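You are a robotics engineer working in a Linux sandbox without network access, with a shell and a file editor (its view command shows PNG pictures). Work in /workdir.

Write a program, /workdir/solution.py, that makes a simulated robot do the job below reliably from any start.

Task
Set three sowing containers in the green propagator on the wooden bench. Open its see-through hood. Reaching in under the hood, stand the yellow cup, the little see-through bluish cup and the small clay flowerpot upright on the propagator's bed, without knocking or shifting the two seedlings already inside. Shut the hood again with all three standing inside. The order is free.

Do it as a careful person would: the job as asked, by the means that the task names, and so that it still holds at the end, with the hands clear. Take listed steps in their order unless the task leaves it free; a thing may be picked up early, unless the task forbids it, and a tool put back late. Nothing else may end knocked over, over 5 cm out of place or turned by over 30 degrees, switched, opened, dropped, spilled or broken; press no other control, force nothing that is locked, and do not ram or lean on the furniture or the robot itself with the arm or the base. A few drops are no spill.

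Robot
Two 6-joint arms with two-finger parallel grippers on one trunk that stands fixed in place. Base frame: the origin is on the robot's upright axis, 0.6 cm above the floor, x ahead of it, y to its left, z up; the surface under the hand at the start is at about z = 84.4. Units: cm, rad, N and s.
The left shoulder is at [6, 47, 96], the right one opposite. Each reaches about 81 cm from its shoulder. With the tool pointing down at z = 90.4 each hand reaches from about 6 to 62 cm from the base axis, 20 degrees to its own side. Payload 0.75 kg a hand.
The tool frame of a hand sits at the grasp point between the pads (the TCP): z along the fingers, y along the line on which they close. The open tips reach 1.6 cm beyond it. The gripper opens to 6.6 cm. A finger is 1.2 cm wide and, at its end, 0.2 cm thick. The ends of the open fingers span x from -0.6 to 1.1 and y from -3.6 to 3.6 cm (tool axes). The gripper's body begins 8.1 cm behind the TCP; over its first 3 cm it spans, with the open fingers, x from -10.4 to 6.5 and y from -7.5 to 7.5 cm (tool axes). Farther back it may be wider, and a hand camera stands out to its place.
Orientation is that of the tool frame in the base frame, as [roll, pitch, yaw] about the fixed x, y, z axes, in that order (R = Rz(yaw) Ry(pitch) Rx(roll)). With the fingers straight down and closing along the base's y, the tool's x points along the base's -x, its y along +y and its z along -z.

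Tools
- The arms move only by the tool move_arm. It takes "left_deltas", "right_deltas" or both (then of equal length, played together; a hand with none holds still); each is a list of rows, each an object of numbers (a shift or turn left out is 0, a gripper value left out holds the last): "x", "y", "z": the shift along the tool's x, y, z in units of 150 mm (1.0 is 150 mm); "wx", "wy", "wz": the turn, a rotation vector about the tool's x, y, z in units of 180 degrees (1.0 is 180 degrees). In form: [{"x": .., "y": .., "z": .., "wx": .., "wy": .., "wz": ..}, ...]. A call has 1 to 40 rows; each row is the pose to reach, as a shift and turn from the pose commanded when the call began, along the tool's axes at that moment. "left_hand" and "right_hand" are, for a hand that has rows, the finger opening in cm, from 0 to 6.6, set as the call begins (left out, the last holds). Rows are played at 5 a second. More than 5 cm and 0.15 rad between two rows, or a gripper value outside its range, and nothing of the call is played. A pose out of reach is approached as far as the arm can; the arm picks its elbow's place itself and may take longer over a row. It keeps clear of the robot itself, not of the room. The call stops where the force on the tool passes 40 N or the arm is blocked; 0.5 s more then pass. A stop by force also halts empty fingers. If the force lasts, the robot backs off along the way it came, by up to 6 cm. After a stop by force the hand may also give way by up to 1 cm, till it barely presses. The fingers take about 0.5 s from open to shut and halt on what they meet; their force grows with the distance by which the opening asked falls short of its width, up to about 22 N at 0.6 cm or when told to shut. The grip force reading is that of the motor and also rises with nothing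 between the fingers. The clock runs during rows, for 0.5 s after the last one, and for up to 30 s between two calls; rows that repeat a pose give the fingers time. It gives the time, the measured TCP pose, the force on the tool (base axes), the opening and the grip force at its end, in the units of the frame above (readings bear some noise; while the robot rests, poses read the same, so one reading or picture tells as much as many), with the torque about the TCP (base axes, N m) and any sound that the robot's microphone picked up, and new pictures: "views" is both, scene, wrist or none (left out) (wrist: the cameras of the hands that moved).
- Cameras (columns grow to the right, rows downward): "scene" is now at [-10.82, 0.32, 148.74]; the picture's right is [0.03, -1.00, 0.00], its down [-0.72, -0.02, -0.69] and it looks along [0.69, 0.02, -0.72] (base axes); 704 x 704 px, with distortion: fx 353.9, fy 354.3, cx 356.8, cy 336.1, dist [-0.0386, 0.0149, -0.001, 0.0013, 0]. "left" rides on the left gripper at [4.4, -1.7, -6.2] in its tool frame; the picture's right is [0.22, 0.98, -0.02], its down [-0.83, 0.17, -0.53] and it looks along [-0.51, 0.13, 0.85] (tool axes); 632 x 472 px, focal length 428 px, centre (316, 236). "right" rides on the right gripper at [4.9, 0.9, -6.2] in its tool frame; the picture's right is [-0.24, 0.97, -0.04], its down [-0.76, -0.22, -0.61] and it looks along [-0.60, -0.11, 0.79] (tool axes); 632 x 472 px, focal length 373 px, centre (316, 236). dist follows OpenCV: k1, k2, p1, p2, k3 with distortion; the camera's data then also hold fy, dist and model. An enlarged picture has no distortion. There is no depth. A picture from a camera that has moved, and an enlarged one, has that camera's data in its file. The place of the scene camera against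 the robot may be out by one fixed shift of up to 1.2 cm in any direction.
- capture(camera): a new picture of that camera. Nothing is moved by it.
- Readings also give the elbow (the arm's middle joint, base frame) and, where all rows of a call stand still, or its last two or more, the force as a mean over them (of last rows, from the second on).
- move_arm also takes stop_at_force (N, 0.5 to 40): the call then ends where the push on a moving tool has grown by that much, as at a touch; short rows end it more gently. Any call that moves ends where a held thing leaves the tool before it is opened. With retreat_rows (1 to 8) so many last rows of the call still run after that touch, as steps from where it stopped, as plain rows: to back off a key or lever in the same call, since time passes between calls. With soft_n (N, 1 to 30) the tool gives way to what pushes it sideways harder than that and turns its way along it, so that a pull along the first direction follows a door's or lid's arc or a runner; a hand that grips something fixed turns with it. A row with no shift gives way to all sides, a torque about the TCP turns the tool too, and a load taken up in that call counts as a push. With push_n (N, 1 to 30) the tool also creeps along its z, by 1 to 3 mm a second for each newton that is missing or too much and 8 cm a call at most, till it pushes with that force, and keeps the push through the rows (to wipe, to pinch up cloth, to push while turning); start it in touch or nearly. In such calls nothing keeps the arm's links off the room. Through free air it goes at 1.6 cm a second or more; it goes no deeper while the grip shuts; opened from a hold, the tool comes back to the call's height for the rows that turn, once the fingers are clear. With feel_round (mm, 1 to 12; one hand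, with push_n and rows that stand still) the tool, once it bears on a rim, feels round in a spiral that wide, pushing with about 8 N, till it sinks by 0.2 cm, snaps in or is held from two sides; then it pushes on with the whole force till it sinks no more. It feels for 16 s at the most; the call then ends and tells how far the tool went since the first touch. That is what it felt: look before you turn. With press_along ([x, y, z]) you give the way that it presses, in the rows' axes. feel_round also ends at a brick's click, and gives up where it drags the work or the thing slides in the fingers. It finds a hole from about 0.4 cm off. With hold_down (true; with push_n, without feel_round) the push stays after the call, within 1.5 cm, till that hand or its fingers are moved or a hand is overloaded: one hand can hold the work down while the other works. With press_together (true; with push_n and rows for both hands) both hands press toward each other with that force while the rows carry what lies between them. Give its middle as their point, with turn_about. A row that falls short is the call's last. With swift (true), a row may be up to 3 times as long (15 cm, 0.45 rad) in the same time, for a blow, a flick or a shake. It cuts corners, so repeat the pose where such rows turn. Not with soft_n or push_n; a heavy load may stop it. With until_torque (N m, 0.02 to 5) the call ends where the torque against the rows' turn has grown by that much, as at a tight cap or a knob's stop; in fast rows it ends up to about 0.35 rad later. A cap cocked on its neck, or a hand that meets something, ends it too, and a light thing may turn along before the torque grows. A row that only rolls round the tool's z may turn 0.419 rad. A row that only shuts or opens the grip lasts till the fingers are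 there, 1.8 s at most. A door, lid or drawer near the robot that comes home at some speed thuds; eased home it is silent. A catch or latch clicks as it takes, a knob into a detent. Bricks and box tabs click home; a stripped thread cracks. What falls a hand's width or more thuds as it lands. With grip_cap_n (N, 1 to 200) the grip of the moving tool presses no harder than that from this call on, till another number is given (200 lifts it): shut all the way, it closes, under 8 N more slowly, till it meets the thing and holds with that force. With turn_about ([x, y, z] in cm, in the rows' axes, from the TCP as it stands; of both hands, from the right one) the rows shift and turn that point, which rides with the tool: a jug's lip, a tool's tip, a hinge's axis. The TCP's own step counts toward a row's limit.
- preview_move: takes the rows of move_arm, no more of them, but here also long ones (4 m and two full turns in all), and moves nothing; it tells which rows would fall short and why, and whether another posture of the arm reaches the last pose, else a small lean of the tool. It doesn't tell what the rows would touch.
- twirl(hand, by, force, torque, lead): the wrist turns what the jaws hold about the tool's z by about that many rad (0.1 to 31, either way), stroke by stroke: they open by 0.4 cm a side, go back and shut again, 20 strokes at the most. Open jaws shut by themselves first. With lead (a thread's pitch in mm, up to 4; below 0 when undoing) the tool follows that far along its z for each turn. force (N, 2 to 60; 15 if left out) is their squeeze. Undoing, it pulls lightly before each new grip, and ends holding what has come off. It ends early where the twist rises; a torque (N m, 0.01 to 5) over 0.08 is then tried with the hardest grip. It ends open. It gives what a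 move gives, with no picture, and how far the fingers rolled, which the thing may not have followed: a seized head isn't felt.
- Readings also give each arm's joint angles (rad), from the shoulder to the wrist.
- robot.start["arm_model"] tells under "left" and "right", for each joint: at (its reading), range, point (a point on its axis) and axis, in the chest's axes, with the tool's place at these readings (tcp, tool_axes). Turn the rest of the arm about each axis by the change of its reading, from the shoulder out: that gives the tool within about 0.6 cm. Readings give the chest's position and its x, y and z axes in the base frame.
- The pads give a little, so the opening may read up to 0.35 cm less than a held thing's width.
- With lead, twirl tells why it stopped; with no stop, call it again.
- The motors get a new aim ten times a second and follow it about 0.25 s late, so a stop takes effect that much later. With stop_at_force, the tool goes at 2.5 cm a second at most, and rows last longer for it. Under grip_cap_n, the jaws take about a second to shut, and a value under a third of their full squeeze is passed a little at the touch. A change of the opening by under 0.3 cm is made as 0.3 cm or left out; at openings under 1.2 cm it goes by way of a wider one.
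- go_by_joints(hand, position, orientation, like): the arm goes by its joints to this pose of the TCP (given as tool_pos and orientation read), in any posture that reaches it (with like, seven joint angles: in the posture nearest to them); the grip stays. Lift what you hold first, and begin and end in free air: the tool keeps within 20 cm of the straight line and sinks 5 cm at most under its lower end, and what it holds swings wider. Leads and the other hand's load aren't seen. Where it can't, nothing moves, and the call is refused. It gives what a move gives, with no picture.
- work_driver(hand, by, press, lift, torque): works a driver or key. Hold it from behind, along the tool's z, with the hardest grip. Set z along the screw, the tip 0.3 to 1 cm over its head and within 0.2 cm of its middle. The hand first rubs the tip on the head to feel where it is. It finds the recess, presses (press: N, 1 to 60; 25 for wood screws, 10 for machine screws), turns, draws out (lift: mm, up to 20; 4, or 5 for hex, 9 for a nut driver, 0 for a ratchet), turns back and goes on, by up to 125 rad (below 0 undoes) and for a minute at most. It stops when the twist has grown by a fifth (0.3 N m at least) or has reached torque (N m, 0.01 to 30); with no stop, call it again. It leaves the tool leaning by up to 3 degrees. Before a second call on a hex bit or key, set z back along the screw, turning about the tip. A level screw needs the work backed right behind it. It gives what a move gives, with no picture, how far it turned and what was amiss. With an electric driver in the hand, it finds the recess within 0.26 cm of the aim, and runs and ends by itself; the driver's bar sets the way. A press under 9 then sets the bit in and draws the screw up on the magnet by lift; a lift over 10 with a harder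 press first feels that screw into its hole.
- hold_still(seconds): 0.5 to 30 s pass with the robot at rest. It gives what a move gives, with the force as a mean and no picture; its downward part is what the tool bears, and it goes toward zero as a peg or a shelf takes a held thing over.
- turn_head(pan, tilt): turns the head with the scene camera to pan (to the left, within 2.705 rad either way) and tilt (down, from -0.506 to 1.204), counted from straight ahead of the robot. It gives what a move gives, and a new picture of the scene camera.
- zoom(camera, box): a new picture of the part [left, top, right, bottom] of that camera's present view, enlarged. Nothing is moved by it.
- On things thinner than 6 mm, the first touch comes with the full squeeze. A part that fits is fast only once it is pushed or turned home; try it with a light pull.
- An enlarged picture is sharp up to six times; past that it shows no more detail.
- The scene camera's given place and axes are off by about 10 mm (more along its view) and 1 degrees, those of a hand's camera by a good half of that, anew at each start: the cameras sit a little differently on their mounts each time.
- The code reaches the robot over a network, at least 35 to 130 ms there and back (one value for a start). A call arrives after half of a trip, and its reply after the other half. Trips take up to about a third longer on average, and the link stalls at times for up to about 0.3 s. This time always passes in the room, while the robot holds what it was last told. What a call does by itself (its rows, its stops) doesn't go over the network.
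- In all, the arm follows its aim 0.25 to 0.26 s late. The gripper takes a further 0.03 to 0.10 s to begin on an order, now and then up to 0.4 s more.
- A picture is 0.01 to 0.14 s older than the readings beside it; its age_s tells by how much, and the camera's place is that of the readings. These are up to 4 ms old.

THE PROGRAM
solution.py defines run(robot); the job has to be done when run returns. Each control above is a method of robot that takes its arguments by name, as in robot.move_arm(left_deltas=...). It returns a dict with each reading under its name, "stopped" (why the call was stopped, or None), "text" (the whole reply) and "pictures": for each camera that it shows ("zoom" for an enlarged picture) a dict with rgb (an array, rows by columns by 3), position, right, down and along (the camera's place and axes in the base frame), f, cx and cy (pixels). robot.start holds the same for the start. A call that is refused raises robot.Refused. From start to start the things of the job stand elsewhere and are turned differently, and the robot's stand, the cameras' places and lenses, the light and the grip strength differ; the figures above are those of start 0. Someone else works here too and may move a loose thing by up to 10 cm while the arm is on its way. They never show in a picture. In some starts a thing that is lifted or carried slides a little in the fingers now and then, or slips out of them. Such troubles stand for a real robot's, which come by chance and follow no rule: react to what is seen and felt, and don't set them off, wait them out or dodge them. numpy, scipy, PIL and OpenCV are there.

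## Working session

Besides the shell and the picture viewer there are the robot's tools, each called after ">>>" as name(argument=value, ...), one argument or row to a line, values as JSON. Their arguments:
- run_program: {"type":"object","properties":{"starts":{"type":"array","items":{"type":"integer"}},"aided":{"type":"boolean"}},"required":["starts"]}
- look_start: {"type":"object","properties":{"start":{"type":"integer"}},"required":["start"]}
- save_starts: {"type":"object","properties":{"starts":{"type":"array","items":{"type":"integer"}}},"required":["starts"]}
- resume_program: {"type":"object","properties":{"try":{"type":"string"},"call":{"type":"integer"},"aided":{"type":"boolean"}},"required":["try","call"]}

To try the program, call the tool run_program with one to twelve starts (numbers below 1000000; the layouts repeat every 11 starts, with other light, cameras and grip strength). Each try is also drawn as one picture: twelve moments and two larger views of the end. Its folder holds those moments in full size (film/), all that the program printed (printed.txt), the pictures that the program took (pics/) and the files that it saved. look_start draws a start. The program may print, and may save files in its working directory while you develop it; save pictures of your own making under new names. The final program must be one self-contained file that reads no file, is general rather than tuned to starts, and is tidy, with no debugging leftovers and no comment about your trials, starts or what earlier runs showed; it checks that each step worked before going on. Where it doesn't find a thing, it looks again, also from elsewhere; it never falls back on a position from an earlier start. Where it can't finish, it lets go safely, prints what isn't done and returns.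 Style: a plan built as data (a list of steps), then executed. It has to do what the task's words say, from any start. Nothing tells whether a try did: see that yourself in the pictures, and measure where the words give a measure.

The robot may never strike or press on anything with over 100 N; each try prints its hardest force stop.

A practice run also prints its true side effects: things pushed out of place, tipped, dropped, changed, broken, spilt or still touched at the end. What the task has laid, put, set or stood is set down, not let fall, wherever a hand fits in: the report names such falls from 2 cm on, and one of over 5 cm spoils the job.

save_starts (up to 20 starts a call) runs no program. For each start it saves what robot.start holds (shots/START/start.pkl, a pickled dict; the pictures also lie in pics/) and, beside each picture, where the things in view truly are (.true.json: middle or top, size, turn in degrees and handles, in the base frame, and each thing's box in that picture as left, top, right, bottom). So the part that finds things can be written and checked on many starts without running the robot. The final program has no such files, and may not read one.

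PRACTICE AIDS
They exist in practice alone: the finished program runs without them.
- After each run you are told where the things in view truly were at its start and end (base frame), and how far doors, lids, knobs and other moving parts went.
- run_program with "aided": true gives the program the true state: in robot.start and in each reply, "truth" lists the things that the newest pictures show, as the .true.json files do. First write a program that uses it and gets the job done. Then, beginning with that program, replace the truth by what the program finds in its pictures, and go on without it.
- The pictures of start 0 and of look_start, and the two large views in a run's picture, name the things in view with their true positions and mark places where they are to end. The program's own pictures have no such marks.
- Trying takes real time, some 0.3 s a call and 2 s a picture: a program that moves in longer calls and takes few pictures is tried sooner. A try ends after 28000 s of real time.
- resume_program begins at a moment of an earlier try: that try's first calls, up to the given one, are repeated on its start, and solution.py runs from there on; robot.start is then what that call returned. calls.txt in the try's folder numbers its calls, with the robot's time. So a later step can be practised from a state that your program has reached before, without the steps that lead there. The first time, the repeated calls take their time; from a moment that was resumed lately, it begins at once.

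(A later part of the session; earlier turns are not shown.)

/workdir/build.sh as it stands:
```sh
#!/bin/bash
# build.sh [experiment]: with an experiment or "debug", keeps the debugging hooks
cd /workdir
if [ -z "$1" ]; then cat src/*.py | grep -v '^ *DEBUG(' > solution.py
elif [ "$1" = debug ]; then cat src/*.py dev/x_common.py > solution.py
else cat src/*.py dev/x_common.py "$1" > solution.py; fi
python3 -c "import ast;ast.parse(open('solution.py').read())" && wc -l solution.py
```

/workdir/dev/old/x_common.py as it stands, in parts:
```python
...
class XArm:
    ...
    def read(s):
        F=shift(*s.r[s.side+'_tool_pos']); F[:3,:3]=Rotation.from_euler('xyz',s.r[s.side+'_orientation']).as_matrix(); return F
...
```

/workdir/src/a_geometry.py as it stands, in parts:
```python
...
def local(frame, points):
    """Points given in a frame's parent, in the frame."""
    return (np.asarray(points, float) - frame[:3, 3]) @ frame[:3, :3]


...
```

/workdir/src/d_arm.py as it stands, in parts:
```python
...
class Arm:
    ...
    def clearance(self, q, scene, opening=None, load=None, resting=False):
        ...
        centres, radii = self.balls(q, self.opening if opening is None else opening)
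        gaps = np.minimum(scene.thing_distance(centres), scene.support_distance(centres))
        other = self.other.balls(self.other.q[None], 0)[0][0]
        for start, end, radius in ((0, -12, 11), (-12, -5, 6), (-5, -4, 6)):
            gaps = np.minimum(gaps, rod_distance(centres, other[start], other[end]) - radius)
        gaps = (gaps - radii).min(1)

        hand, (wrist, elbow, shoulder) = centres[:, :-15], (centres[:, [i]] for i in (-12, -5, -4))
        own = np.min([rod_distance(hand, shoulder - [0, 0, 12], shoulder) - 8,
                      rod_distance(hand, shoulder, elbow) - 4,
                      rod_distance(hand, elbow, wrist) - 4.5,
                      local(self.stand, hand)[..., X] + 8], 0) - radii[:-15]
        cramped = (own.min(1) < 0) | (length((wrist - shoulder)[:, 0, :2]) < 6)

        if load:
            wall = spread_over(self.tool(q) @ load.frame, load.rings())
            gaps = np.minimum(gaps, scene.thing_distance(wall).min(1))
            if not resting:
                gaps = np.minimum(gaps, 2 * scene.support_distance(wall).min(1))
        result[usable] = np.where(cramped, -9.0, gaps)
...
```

```bash
cd /workdir && grep -h 'angle\|POT\|#003' runs/012_start*/debug.txt | cut -c1-150; python3 - <<'EOF'
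p='/workdir/src/d_arm.py'; s=open(p).read()
s=s.replace("""        own = np.min([""","""        ahead, aside, _ = np.moveaxis(local(self.stand, hand), -1, 0)
        own = np.min([""").replace("local(self.stand, hand)[..., X] + 8], 0)","np.maximum(ahead + 8, np.abs(aside) - 58)], 0)")
open(p,'w').write(s)
EOF
./build.sh dev/exp2.py
```

```text
  #003 propagator 0.67 0.88 [-0.02  0.03  0.02  0.    0.    0.    0.12 -0.  ]
angle [-0.26 -0.  ] stand err [-0.5  -0.38  1.05  0.    0.   -0.01] mount [ 0.   -0.    0.    0.01 -0.    0.  ]
POT yellow cup 1.20 0.83 [ 0.36 -0.32 -0.05] dr 0.03 dh 0.11
POT bluish cup 1.25 0.79 [ 0.07 -0.24 -0.05] dr 0.01 dh 0.03
POT clay flowerpot 1.44 0.73 [ 0.46 -0.15 -0.05] dr -0.00 dh 0.06
  #003 propagator 0.72 1.00 [-0.    0.    0.    0.    0.    0.    0.03 -0.01]
angle [-0.54 -0.  ] stand err [-1.15 -0.7   0.53  0.    0.   -0.02] mount [ 0.    0.    0.    0.01 -0.01  0.01]
POT yellow cup 1.25 0.78 [-0.02 -0.24  0.05] dr 0.01 dh 0.05
POT bluish cup 1.45 0.66 [-0.25 -0.12  0.05] dr 0.00 dh 0.00
POT clay flowerpot 1.48 0.65 [-0.1  -0.25 -0.  ] dr -0.01 dh 0.01
  #003 propagator 0.74 1.00 [-0.   -0.   -0.   -0.    0.   -0.    0.02  0.  ]
angle [9.26 9.4 ] stand err [-0.3   2.41 -0.43  0.    0.   -0.01] mount [ 0.   -0.    0.   -0.01 -0.    0.  ]
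POT yellow cup 1.43 0.82 [ 0.08 -0.3   0.05] dr 0.02 dh 0.01
POT bluish cup 1.11 0.73 [-0.12 -0.18  0.05] dr 0.01 dh 0.03
POT clay flowerpot 1.44 0.80 [ 0.13 -0.18  0.05] dr 0.02 dh 0.02
  #003 propagator 0.77 1.00 [ 0.    0.    0.    0.   -0.    0.   -0.01 -0.01]
angle [6.68 6.8 ] stand err [ 0.1   0.18 -0.31  0.    0.    0.  ] mount [-0.   -0.    0.    0.   -0.01  0.01]
POT yellow cup 1.48 0.87 [-0.19 -0.3   0.05] dr -0.00 dh 0.03
POT bluish cup 1.37 0.76 [-0.15 -0.13 -0.  ] dr -0.00 dh -0.01
POT clay flowerpot 1.49 0.76 [-0.04 -0.24  0.05] dr 0.01 dh -0.00
  #003 propagator 0.69 1.00 [-0.    0.    0.   -0.    0.    0.    0.03  0.  ]
angle [6.18 6.2 ] stand err [-0.18 -0.78  0.6   0.    0.    0.01] mount [ 0. -0.  0.  0. -0.  0.]
POT yellow cup 1.23 0.87 [-0.15 -0.37 -0.  ] dr 0.01 dh 0.03
POT bluish cup 1.14 0.76 [-0.15 -0.2  -0.  ] dr 0.02 dh 0.05
POT clay flowerpot 1.44 0.74 [ 0.04 -0.3   0.  ] dr 0.03 dh -0.02
  #003 propagator 0.67 1.00 [-0.   -0.01 -0.   -0.   -0.   -0.    0.07 -0.01]
angle [-0.29 -0.  ] stand err [-0.07  0.12  0.02  0.    0.    0.01] mount [ 0.    0.    0.   -0.    0.01 -0.01]
POT yellow cup 1.42 0.85 [-0.24 -0.14 -0.  ] dr 0.02 dh -0.01
POT bluish cup 1.49 0.74 [-0.18 -0.05 -0.05] dr -0.02 dh -0.04
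POT clay flowerpot 1.49 0.79 [-0.05 -0.09 -0.05] dr -0.00 dh 0.01
1367 solution.py
```

>>> run_program(
  starts=[1],
  aided=true,
)

```text
start 1: the program ran to its end; ended at 80 s after 28 calls; force stops 0; side effects: none; picture: runs/013_start1/film.png
truly, at the start (base frame, cm): propagator hood middle [36.7, 74.3, 99.8], turned to -0.0 degrees (shut 0.0, open 48.0); dosing cup middle [39.0, 48.2, 87.9], turned 149.0 degrees; propagator bed top [36.9, 74.3, 89.8], turned -83.0 degrees; yellow drinking cup middle [61.7, 34.7, 89.9], turned 15.0 degrees; small clay flowerpot middle [72.4, 53.2, 88.1], turned 165.0 degrees; basil seedling middle [31.5, 89.8, 93.1], turned 83.0 degrees; mint seedling middle [33.4, 78.3, 93.1], turned -16.0 degrees; limewash pot middle [42.9, -56.9, 87.8], turned -83.0 degrees; bean seed tub middle [46.5, -37.3, 89.8], turned -83.0 degrees; label drawer middle [36.3, 44.8, 71.2], slid to 0.0 (shut 0.0, open 28.8)
truly, at the end (base frame, cm): propagator hood middle [36.7, 74.3, 99.8], turned to -0.0 degrees (shut 0.0, open 48.0); dosing cup middle [39.0, 48.2, 87.9], turned 149.0 degrees; propagator bed top [36.9, 74.3, 89.8], turned -83.0 degrees; yellow drinking cup middle [61.7, 34.7, 89.9], turned 15.0 degrees; small clay flowerpot middle [72.4, 53.2, 88.1], turned 165.0 degrees; basil seedling middle [31.5, 89.8, 93.1], turned 83.0 degrees; mint seedling middle [33.4, 78.3, 93.1], turned -16.0 degrees
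truly, parts that move: propagator hood turns from 0 (shut) to 48 (open) degrees: -0 at the start, -0 to -0 on the way, -0 at the end; label drawer slides from 0 (shut) to 288 (open) mm: 0 at the start, 0 to 0 on the way, 0 at the end; propagator switch turns from 0 (shut) to 40 (open) degrees: -0 at the start, -0 to -0 on the way, -0 at the end; seed drawer slides from 0 (shut) to 288 (open) mm: 0 at the start, 0 to 0 on the way, 0 at the end; polisher brush wheel turns from 0 (shut) to 360 (open) degrees: 0 at the start, 0 to 0 on the way, 0 at the end; polisher buff wheel turns from 0 (shut) to 360 (open) degrees: -0 at the start, -0 to -0 on the way, -0 at the end
```

```bash
cd /workdir && cat build.sh && wc -l src/*.py dev/*.py && cat src/a_geometry.py src/b_vision.py
```

```text
#!/bin/bash
# build.sh [experiment]: with an experiment or "debug", keeps the debugging hooks
cd /workdir
if [ -z "$1" ]; then cat src/*.py | grep -v '^ *DEBUG(' > solution.py
elif [ "$1" = debug ]; then cat src/*.py dev/x_common.py > solution.py
else cat src/*.py dev/x_common.py "$1" > solution.py; fi
python3 -c "import ast;ast.parse(open('solution.py').read())" && wc -l solution.py
  177 src/a_geometry.py
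  224 src/b_vision.py
  222 src/c_things.py
  232 src/d_arm.py
  109 src/e_route.py
  160 src/f_find.py
   59 src/g_calibrate.py
  115 src/h_pots.py
   19 dev/c1.py
   77 dev/core0.py
   32 dev/e1.py
   24 dev/e2.py
   16 dev/e3.py
   65 dev/exp1.py
   38 dev/exp2.py
   97 dev/f1.py
   19 dev/f2.py
   22 dev/f3.py
   36 dev/f4.py
   12 dev/f5.py
   24 dev/f6.py
   44 dev/g1.py
    4 dev/g2.py
    7 dev/g3.py
    9 dev/g4.py
   19 dev/g5.py
   10 dev/g6.py
    7 dev/g7.py
   12 dev/load.py
   17 dev/v1.py
    8 dev/v2.py
   31 dev/x_common.py
 1947 total
import itertools
from dataclasses import dataclass, field, replace

import cv2
import numpy as np
from scipy import ndimage
from scipy.sparse import csgraph
from scipy.spatial.transform import Rotation

# --------------------------------------------------------------------------------------
# Frames (4 x 4 matrices, singly or in stacks; cm and rad)
# --------------------------------------------------------------------------------------

X, Y, Z = 0, 1, 2


def turn(axis, angle):
    """The frame turned about one of its axes."""
    angle = np.asarray(angle, float)
    frame = np.tile(np.eye(4), angle.shape + (1, 1))
    i, j = (axis + 1) % 3, (axis + 2) % 3
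    frame[..., i, i] = frame[..., j, j] = np.cos(angle)
    frame[..., j, i] = np.sin(angle)
    frame[..., i, j] = -frame[..., j, i]
    return frame


def shift(x=0.0, y=0.0, z=0.0):
    """The frame shifted along its axes."""
    offset = np.stack(np.broadcast_arrays(x, y, z), -1)
    frame = np.tile(np.eye(4), offset.shape[:-1] + (1, 1))
    frame[..., :3, 3] = offset
    return frame


def frame_of(motion):
    """The frame for six numbers: a shift and a rotation vector."""
    motion = np.array(motion, float)
    frame = shift(motion[..., 0], motion[..., 1], motion[..., 2])
    frame[..., :3, :3] = Rotation.from_rotvec(motion[..., 3:6]).as_matrix()
    return frame


def motion_of(frame):
    """The shift and rotation vector of a frame."""
    rotation = Rotation.from_matrix(frame[..., :3, :3]).as_rotvec()
    return np.concatenate([frame[..., :3, 3], rotation], -1)


def inverse(frame):
    return np.linalg.inv(frame)


def place(frame, points):
    """Points given in a frame, in the frame's parent."""
    return np.asarray(points, float) @ frame[:3, :3].T + frame[:3, 3]


def spread_over(frames, points):
    """The same points given in each of a stack of frames, in the frames' parent."""
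    return points @ frames[..., :3, :3].mT + frames[..., None, :3, 3]


def local(frame, points):
    """Points given in a frame's parent, in the frame."""
    return (np.asarray(points, float) - frame[:3, 3]) @ frame[:3, :3]


def length(vectors):
    return np.sqrt(np.einsum("...i,...i", vectors, vectors))


def unit(vectors):
    return vectors / np.maximum(length(vectors), 1e-9)[..., None]


def wrap(angle):
    return (angle + np.pi) % (2 * np.pi) - np.pi


def grid(*axes):
    """All combinations of the axes' values, as rows."""
    return np.stack(np.meshgrid(*axes, indexing="ij"), -1).reshape(-1, len(axes)).astype(float)


def slopes(function, x, step=1e-4):
    """The function's value at x, and its derivatives along a new last axis."""
    value = function(x)
    return value, np.stack([(function(x + d) - value) / step for d in step * np.eye(len(x))], -1)


def box_distance(points, low, high):
    beyond = np.maximum(np.asarray(low) - points, points - np.asarray(high))
    return length(np.maximum(beyond, 0)) + np.minimum(beyond.max(-1), 0)


def rod_distance(points, start, end):
    along = end - start
    share = np.clip(((points - start) * along).sum(-1) / (along * along).sum(-1), 0, 1)
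    return length(points - start - share[..., None] * along)


# --------------------------------------------------------------------------------------
# The arms' kinematics and shape
# --------------------------------------------------------------------------------------

SIDES = {"left": 1, "right": -1}
UPPER_ARM, FOREARM, HAND, ELBOW_BEND = 30.585, 30.0, 19.98, 0.196
JOINT_RANGE = np.array([[-2.2, 2.2], [-1.65, 1.12], [0.45, 2.98],
                        [-2.93, 2.93], [-1.72, 2.05], [-2.93, 2.93]])
WRIST_TO_TOOL = shift(x=HAND) @ turn(Y, np.pi / 2)

# Balls (x, y, z, radius) that cover one finger, from its pad outward, and the gripper's body.
FINGER_BALLS = np.array([(0.25, 0.1, 1.2, 0.5)] + [
    (0.15 + side * x, y, z, radius) for side in (1, -1) for x, y, z, radius in
    [(0.6, 0.3, 0.0, 0.55), (1.15, 0.6, -1.5, 0.75), (1.65, 0.9, -3.2, 1.0),
     (1.7, 1.0, -5.0, 1.2)]])
FINGER_HULL = np.array([(x, y, z) for xs, ys, z in [((-0.3, 0.8), (0, 0.2), 1.6),
                                                    ((-2.6, 2.2), (0.4, 2.3), -4.4),
                                                    ((1.5, 2.9), (0.4, 2.3), -4.6)]
                        for x in xs for y in ys])
BODY_BALLS = np.array(
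    [(x, y, -7.9, 1.75) for x in (-0.9, 0.9) for y in (-6.4, -3.8, -1.3, 1.3, 3.8, 6.4)]
    + [(-2.8, 0, -8.7, 1.6), (-1.6, 0, -10.8, 3.0), (-5.5, 0, -11.7, 2.0), (-9, 1, -11, 2.6),
       (-9, -1, -11, 2.6), (0, 0, -14.5, 3.3), (0, 0, -17.5, 3.4)])


def links(q):
    """The elbow's and wrist's places and the tool's frame, from the shoulder, at joints q."""
    q = np.moveaxis(np.asarray(q, float), -1, 0)
    elbow = turn(Z, q[0]) @ turn(Y, q[1] + ELBOW_BEND) @ shift(z=UPPER_ARM)
    wrist = elbow @ turn(Y, q[2] - ELBOW_BEND - np.pi / 2) @ shift(x=FOREARM)
    tool = wrist @ turn(X, q[3]) @ turn(Y, q[4]) @ turn(X, q[5]) @ WRIST_TO_TOOL
    return elbow[..., :3, 3], wrist[..., :3, 3], tool


def joints_for(tool, bend):
    """Joint angles for a tool frame with the wrist bent one way (1 or -1); NaN if none."""
    wrist = tool @ inverse(WRIST_TO_TOOL)
    x, y, z = np.moveaxis(wrist[..., :3, 3], -1, 0)
    span = x * x + y * y + z * z
    with np.errstate(invalid="ignore"):
        lift = np.arccos((UPPER_ARM ** 2 + span - FOREARM ** 2) / (2 * UPPER_ARM * np.sqrt(span)))
        fold = np.arccos((span - UPPER_ARM ** 2 - FOREARM ** 2) / (2 * UPPER_ARM * FOREARM))
        q = [np.arctan2(y, x), np.arctan2(np.hypot(x, y), z) - lift - ELBOW_BEND, fold + ELBOW_BEND]
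        rest = turn(Y, np.pi / 2 - q[1] - q[2]) @ turn(Z, -q[0]) @ wrist
        q += [np.arctan2(bend * rest[..., 1, 0], -bend * rest[..., 2, 0]),
              bend * np.arccos(np.clip(rest[..., 0, 0], -1, 1)),
              np.arctan2(bend * rest[..., 0, 1], bend * rest[..., 0, 2])]
    return np.stack(q, -1)


def in_range(q, spare=0.0):
    return ((q >= JOINT_RANGE[:, 0] + spare) & (q <= JOINT_RANGE[:, 1] - spare)).all(-1)


def loads(q):
    """Roughly the torque (N m) that the arm's own weight puts on each joint."""
    q = np.asarray(q, float)
    elbow, wrist, tool = links(q)
    hand = tool[..., :3, 3] - 10.5 * tool[..., :3, Z] - 1.5 * tool[..., :3, X]
    forearm = 0.4 * elbow + 0.6 * wrist
    across = turn(Z, q[..., 0])[..., :3, Y]
    along = unit(wrist - elbow)
    wrist_axis = np.cos(q[..., 3:4]) * across + np.sin(q[..., 3:4]) * np.cross(along, across)

    def about(axis, *weighted_levers):
        return (np.cross(sum(weighted_levers), [0, 0, -0.0981]) * axis).sum(-1)

    return np.stack([0 * q[..., 0],
                     about(across, 0.55 * elbow, 0.75 * forearm, 0.75 * hand),
                     about(across, 0.75 * (forearm - elbow), 0.75 * (hand - elbow)),
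                     about(along, 0.75 * (hand - wrist)),
                     about(wrist_axis, 0.75 * (hand - wrist)),
                     about(tool[..., :3, Z], 0.75 * (hand - wrist))], -1)


# --------------------------------------------------------------------------------------
# Pictures, and the fitting of outlines to them
# --------------------------------------------------------------------------------------

DIRECTIONS = 8


def camera_frame(picture):
    """A picture's camera as a frame: x to the right, y down, z along its view."""
    frame = np.eye(4)
    frame[:3] = np.transpose([picture[key] for key in ("right", "down", "along", "position")])
    return frame_of(motion_of(frame))


def direction_index(normals):
    angles = np.arctan2(normals[:, 1], normals[:, 0])
    return np.rint(angles * DIRECTIONS / np.pi).astype(int) % DIRECTIONS


class View:
    """A picture together with the frame in which its camera is believed to be."""

    def __init__(self, picture, frame):
        self.frame = frame
        self.focal = np.array([picture["f"], picture.get("fy", picture["f"])])
        self.centre = np.array([picture["cx"], picture["cy"]])
        self.distortion = picture.get("dist")
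        self.size = np.array(picture["rgb"].shape[1::-1])
        self.rgb = cv2.GaussianBlur(np.asarray(picture["rgb"], np.float32), (0, 0), 1.1)
        red, green, blue = np.moveaxis(np.log(self.rgb + 25), -1, 0)
        self.tone = np.dstack([(red + green + blue) / 4, 1.6 * (red - green),
                               0.5 * (red + green) - blue])
        self.hidden = np.zeros(self.rgb.shape[:2], np.uint8)
        self._edge_distances = None

    @property
    def eye(self):
        return self.frame[:3, 3]

    def pixels(self, points, frame=None):
        """Where points show; those behind the camera fall far outside the picture."""
        seen = local(self.frame if frame is None else frame, points)
        flat = seen[..., :2] / np.maximum(seen[..., 2:], 1e-3)
        if self.distortion is not None:
            k1, k2, p1, p2, k3 = self.distortion
            x, y = np.moveaxis(np.clip(flat, -2, 2), -1, 0)
            r = x * x + y * y
            bulge = k1 * r + k2 * r * r + k3 * r ** 3
            flat = flat + (r < 3.5)[..., None] * np.stack(
                [x * bulge + 2 * p1 * x * y + p2 * (r + 2 * x * x),
                 y * bulge + p1 * (r + 2 * y * y) + 2 * p2 * x * y], -1)
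        return self.centre + self.focal * flat

    def at(self, image, pixels):
        """An image's values at the nearest pixels."""
        index = np.clip(np.rint(pixels), 0, self.size - 1).astype(int)
        return image[index[..., 1], index[..., 0]]

    def shows(self, pixels):
        inside = ((pixels >= 3) & (pixels < self.size - 3)).all(-1)
        return inside & (self.at(self.hidden, pixels) == 0)

    def hide_balls(self, centres, radii):
        """Leaves out of all fits what these balls cover."""
        depths = local(self.frame, centres)[:, Z]
        for pixel, depth, radius in zip(self.pixels(centres), depths, radii):
            if depth > radius and np.abs(pixel).max() < 3000:
                size = int(self.focal[0] * radius / depth) + 3
                cv2.circle(self.hidden, (int(pixel[0]), int(pixel[1])), size, 1, -1)

    def hull(self, points):
        return cv2.convexHull(np.int32(np.clip(self.pixels(points), -9000, 9000)))

    def hide_hull(self, points, border):
        """Leaves out of all fits what a convex body covers, and a border of some pixels."""
        if local(self.frame, points)[:, Z].min() > 0.2:
            hull = self.hull(points)
            cv2.fillConvexPoly(self.hidden, hull, 1)
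            cv2.polylines(self.hidden, [hull], True, 1, 2 * border + 1)

    def edge_distances(self):
        """For each direction of edges, every pixel's distance from the nearest such edge."""
        if self._edge_distances is None:
            smooth = cv2.GaussianBlur(self.tone, (0, 0), 1.0)
            dx, dy = (cv2.Sobel(smooth, cv2.CV_32F, i, 1 - i) / 8 for i in (1, 0))
            xx, xy, yy = (dx * dx).sum(-1), (dx * dy).sum(-1), (dy * dy).sum(-1)
            strength, angle = np.sqrt(xx + yy), 0.5 * np.arctan2(2 * xy, xx - yy)
            floor = 1e4 * max(0.008, 2.2 * np.median(strength))
            edges = cv2.Canny(np.int16(1e4 * strength * np.cos(angle)),
                              np.int16(1e4 * strength * np.sin(angle)),
                              floor, 1.7 * floor, L2gradient=True) > 0
            self._edge_distances = np.stack([
                cv2.distanceTransform(
                    np.uint8(~(edges & (np.abs(wrap(2 * (angle - direction))) < 0.7))),
                    cv2.DIST_L2, 3)
                for direction in np.arange(DIRECTIONS) * np.pi / DIRECTIONS])
        return self._edge_distances

    def edge_match(self, outline):
        """How well an outline lies on edges as it is (0 to 1); what is hidden counts a little."""
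        here = self.pixels(outline[:, :3])
        along = self.pixels(outline[:, :3] + 0.01 * outline[:, 3:6]) - here
        gaps = self.at(np.moveaxis(self.edge_distances(), 0, -1), here)
        gaps = gaps[np.arange(len(here)), direction_index(along[:, ::-1] * [1, -1])]
        match = np.where(self.shows(here), np.exp(-gaps ** 2 / 32), 0.3)
        return np.average(match, weights=outline[:, 6])

    def nearest_edges(self, pixels, normals, reach):
        """How far along each normal the best edge lies, and how clear it is (0 to 1)."""
        offsets = np.arange(-reach - 1.5, reach + 1.6, 0.5)
        grid = pixels[:, None] + normals[:, None] * offsets[:, None]
        sideways = normals[:, None, ::-1] * [1, -1]
        profile = np.mean([cv2.remap(self.tone, np.float32(grid + k * sideways), None,
                                     cv2.INTER_LINEAR, borderMode=cv2.BORDER_REPLICATE)
                           for k in (-3, -1.5, 0, 1.5, 3)], 0)
        step = length(profile[:, 4:] - profile[:, :-4])
        peaks = step[:, 1:-1] * (step[:, 1:-1] >= np.maximum(step[:, 2:], step[:, :-2]))
        clear = peaks ** 2 / (peaks ** 2 + 0.03 ** 2)
        offsets = offsets[3:-3]
        best = np.argmax(np.sqrt(peaks) * clear * np.exp(-0.5 * (offsets / reach) ** 2), 1)
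        return offsets[best], clear[np.arange(len(best)), best]


# An outline is an array of rows: a point, the edge's direction there, and a weight that
# is 0 where the edge doesn't show.

def straight_edge(start, end, count, weight=1.0):
    start, end = np.array(start, float), np.array(end, float)
    rows = np.empty((count, 7))
    rows[:, :3] = start + (end - start) * ((np.arange(count) + 0.5) / count)[:, None]
    rows[:, 3:6], rows[:, 6] = unit(end - start), weight
    return rows


def round_edge(radius, height, angles, weight=1.0):
    cos, sin = np.cos(angles), np.sin(angles)
    return np.stack(np.broadcast_arrays(radius * cos, radius * sin, height, -sin, cos, 0.0,
                                        weight), -1)


def rod_edges(start, end, radius, eye, count, outward=np.zeros(3)):
    """Both flanks of a rod; with outward, only those that face outward along each axis."""
    start, end = np.array(start, float), np.array(end, float)
    flank = radius * unit(np.cross(end - start, eye - start))
    return [straight_edge(start + n, end + n, count, (n * outward > -1e-9).all())
            for n in (flank, -flank)]


def carried(frame, outline):
    """An outline given in a frame, in the frame's parent."""
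    return np.c_[place(frame, outline[:, :3]), outline[:, 3:6] @ frame[:3, :3].T, outline[:, 6]]


@dataclass
class Fit:
    values: np.ndarray
    information: np.ndarray  # what the picture alone tells about the values
    support: float           # the share of the visible outline that lies on edges
    visible: float           # the share of the outline that is in the picture


def fit_outline(view, model, spread, search=True):
    """Finds the values for which model(values), an outline and a camera frame, fits a view.

    The values are expected near 0, with the given standard deviations.
    """
    spread = np.array(spread, float)

    def pixels(u):
        outline, frame = model(u * spread)
        return view.pixels(outline[:, :3], frame)

    def linearised(u):
        outline, frame = model(u * spread)
        here, slope = slopes(pixels, u)
        along = unit(view.pixels(outline[:, :3] + 0.01 * outline[:, 3:6], frame) - here)
        seen = (outline[:, 6] > 0) & view.shows(here)
        share = outline[seen, 6].sum() / outline[:, 6].sum()
        return here[seen], slope[seen], along[seen, ::-1] * [1, -1], outline[seen, 6], share

    def refined(u):
        for reach in (8, 5, 3, 2, 2):
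            here, slope, normals, weights, share = linearised(u)
            if len(here) < 12:
                return Fit(u * spread, np.zeros((len(u), len(u))), 0.0, share)
            offsets, clear = view.nearest_edges(here, normals, reach)
            across, step = np.einsum("ni,nik->nk", normals, slope), 0 * u
            for _ in range(4):
                trust = weights * clear / (1 + ((offsets - across @ step) / (0.3 * reach)) ** 2)
                information = 0.5 * across.T @ (across * trust[:, None])
                step = np.linalg.solve(information + np.eye(len(u)),
                                       0.5 * across.T @ (trust * offsets) - u)
            u = u + step
        support = np.average(clear * np.exp(-(offsets - across @ step) ** 2 / 3), weights=weights)
        return Fit(u * spread, information / np.outer(spread, spread), support, share)

    def searched(u, blurs, random):
        """An annealed random search on the distances to edges."""
        here, slope, normals, weights, _ = linearised(u)
        if len(here) < 12:
            return u
        directions = direction_index(normals)
        motion = np.einsum("nik,nil->kl", slope, slope) / len(here)
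        best = u[None]
        for scatter, blur in zip(blurs, blurs[1:]):
            root = np.linalg.cholesky(inverse(np.eye(len(u)) + motion / scatter ** 2))
            trials = best[random.integers(len(best), size=2000)]
            trials = np.vstack([best, trials + random.normal(size=trials.shape) @ root.T])
            moved = here + np.tensordot(trials - u, slope, (1, 2))
            index = np.clip(moved + 0.5, 0, view.size - 1).astype(int)
            gaps = view.edge_distances()[directions, index[..., 1], index[..., 0]]
            cost = np.minimum(gaps / (2 * blur), 1) @ weights / weights.sum()
            best = trials[np.argsort(cost + 0.003 * (trials ** 2).sum(1))[:40]]
        return best[0]

    starts = [np.zeros(len(spread))]
    if search:
        random = np.random.default_rng(0)
        for blurs in ((1e3, 16, 11, 8), (1e3, 8, 8, 6), (1e3, 5, 5, 4)):
            starts.append(searched(searched(starts[0], blurs, random), (6, 4, 3, 2), random))
    return max(map(refined, starts),
               key=lambda fit: fit.support - 0.003 * ((fit.values / spread) ** 2).sum())
```

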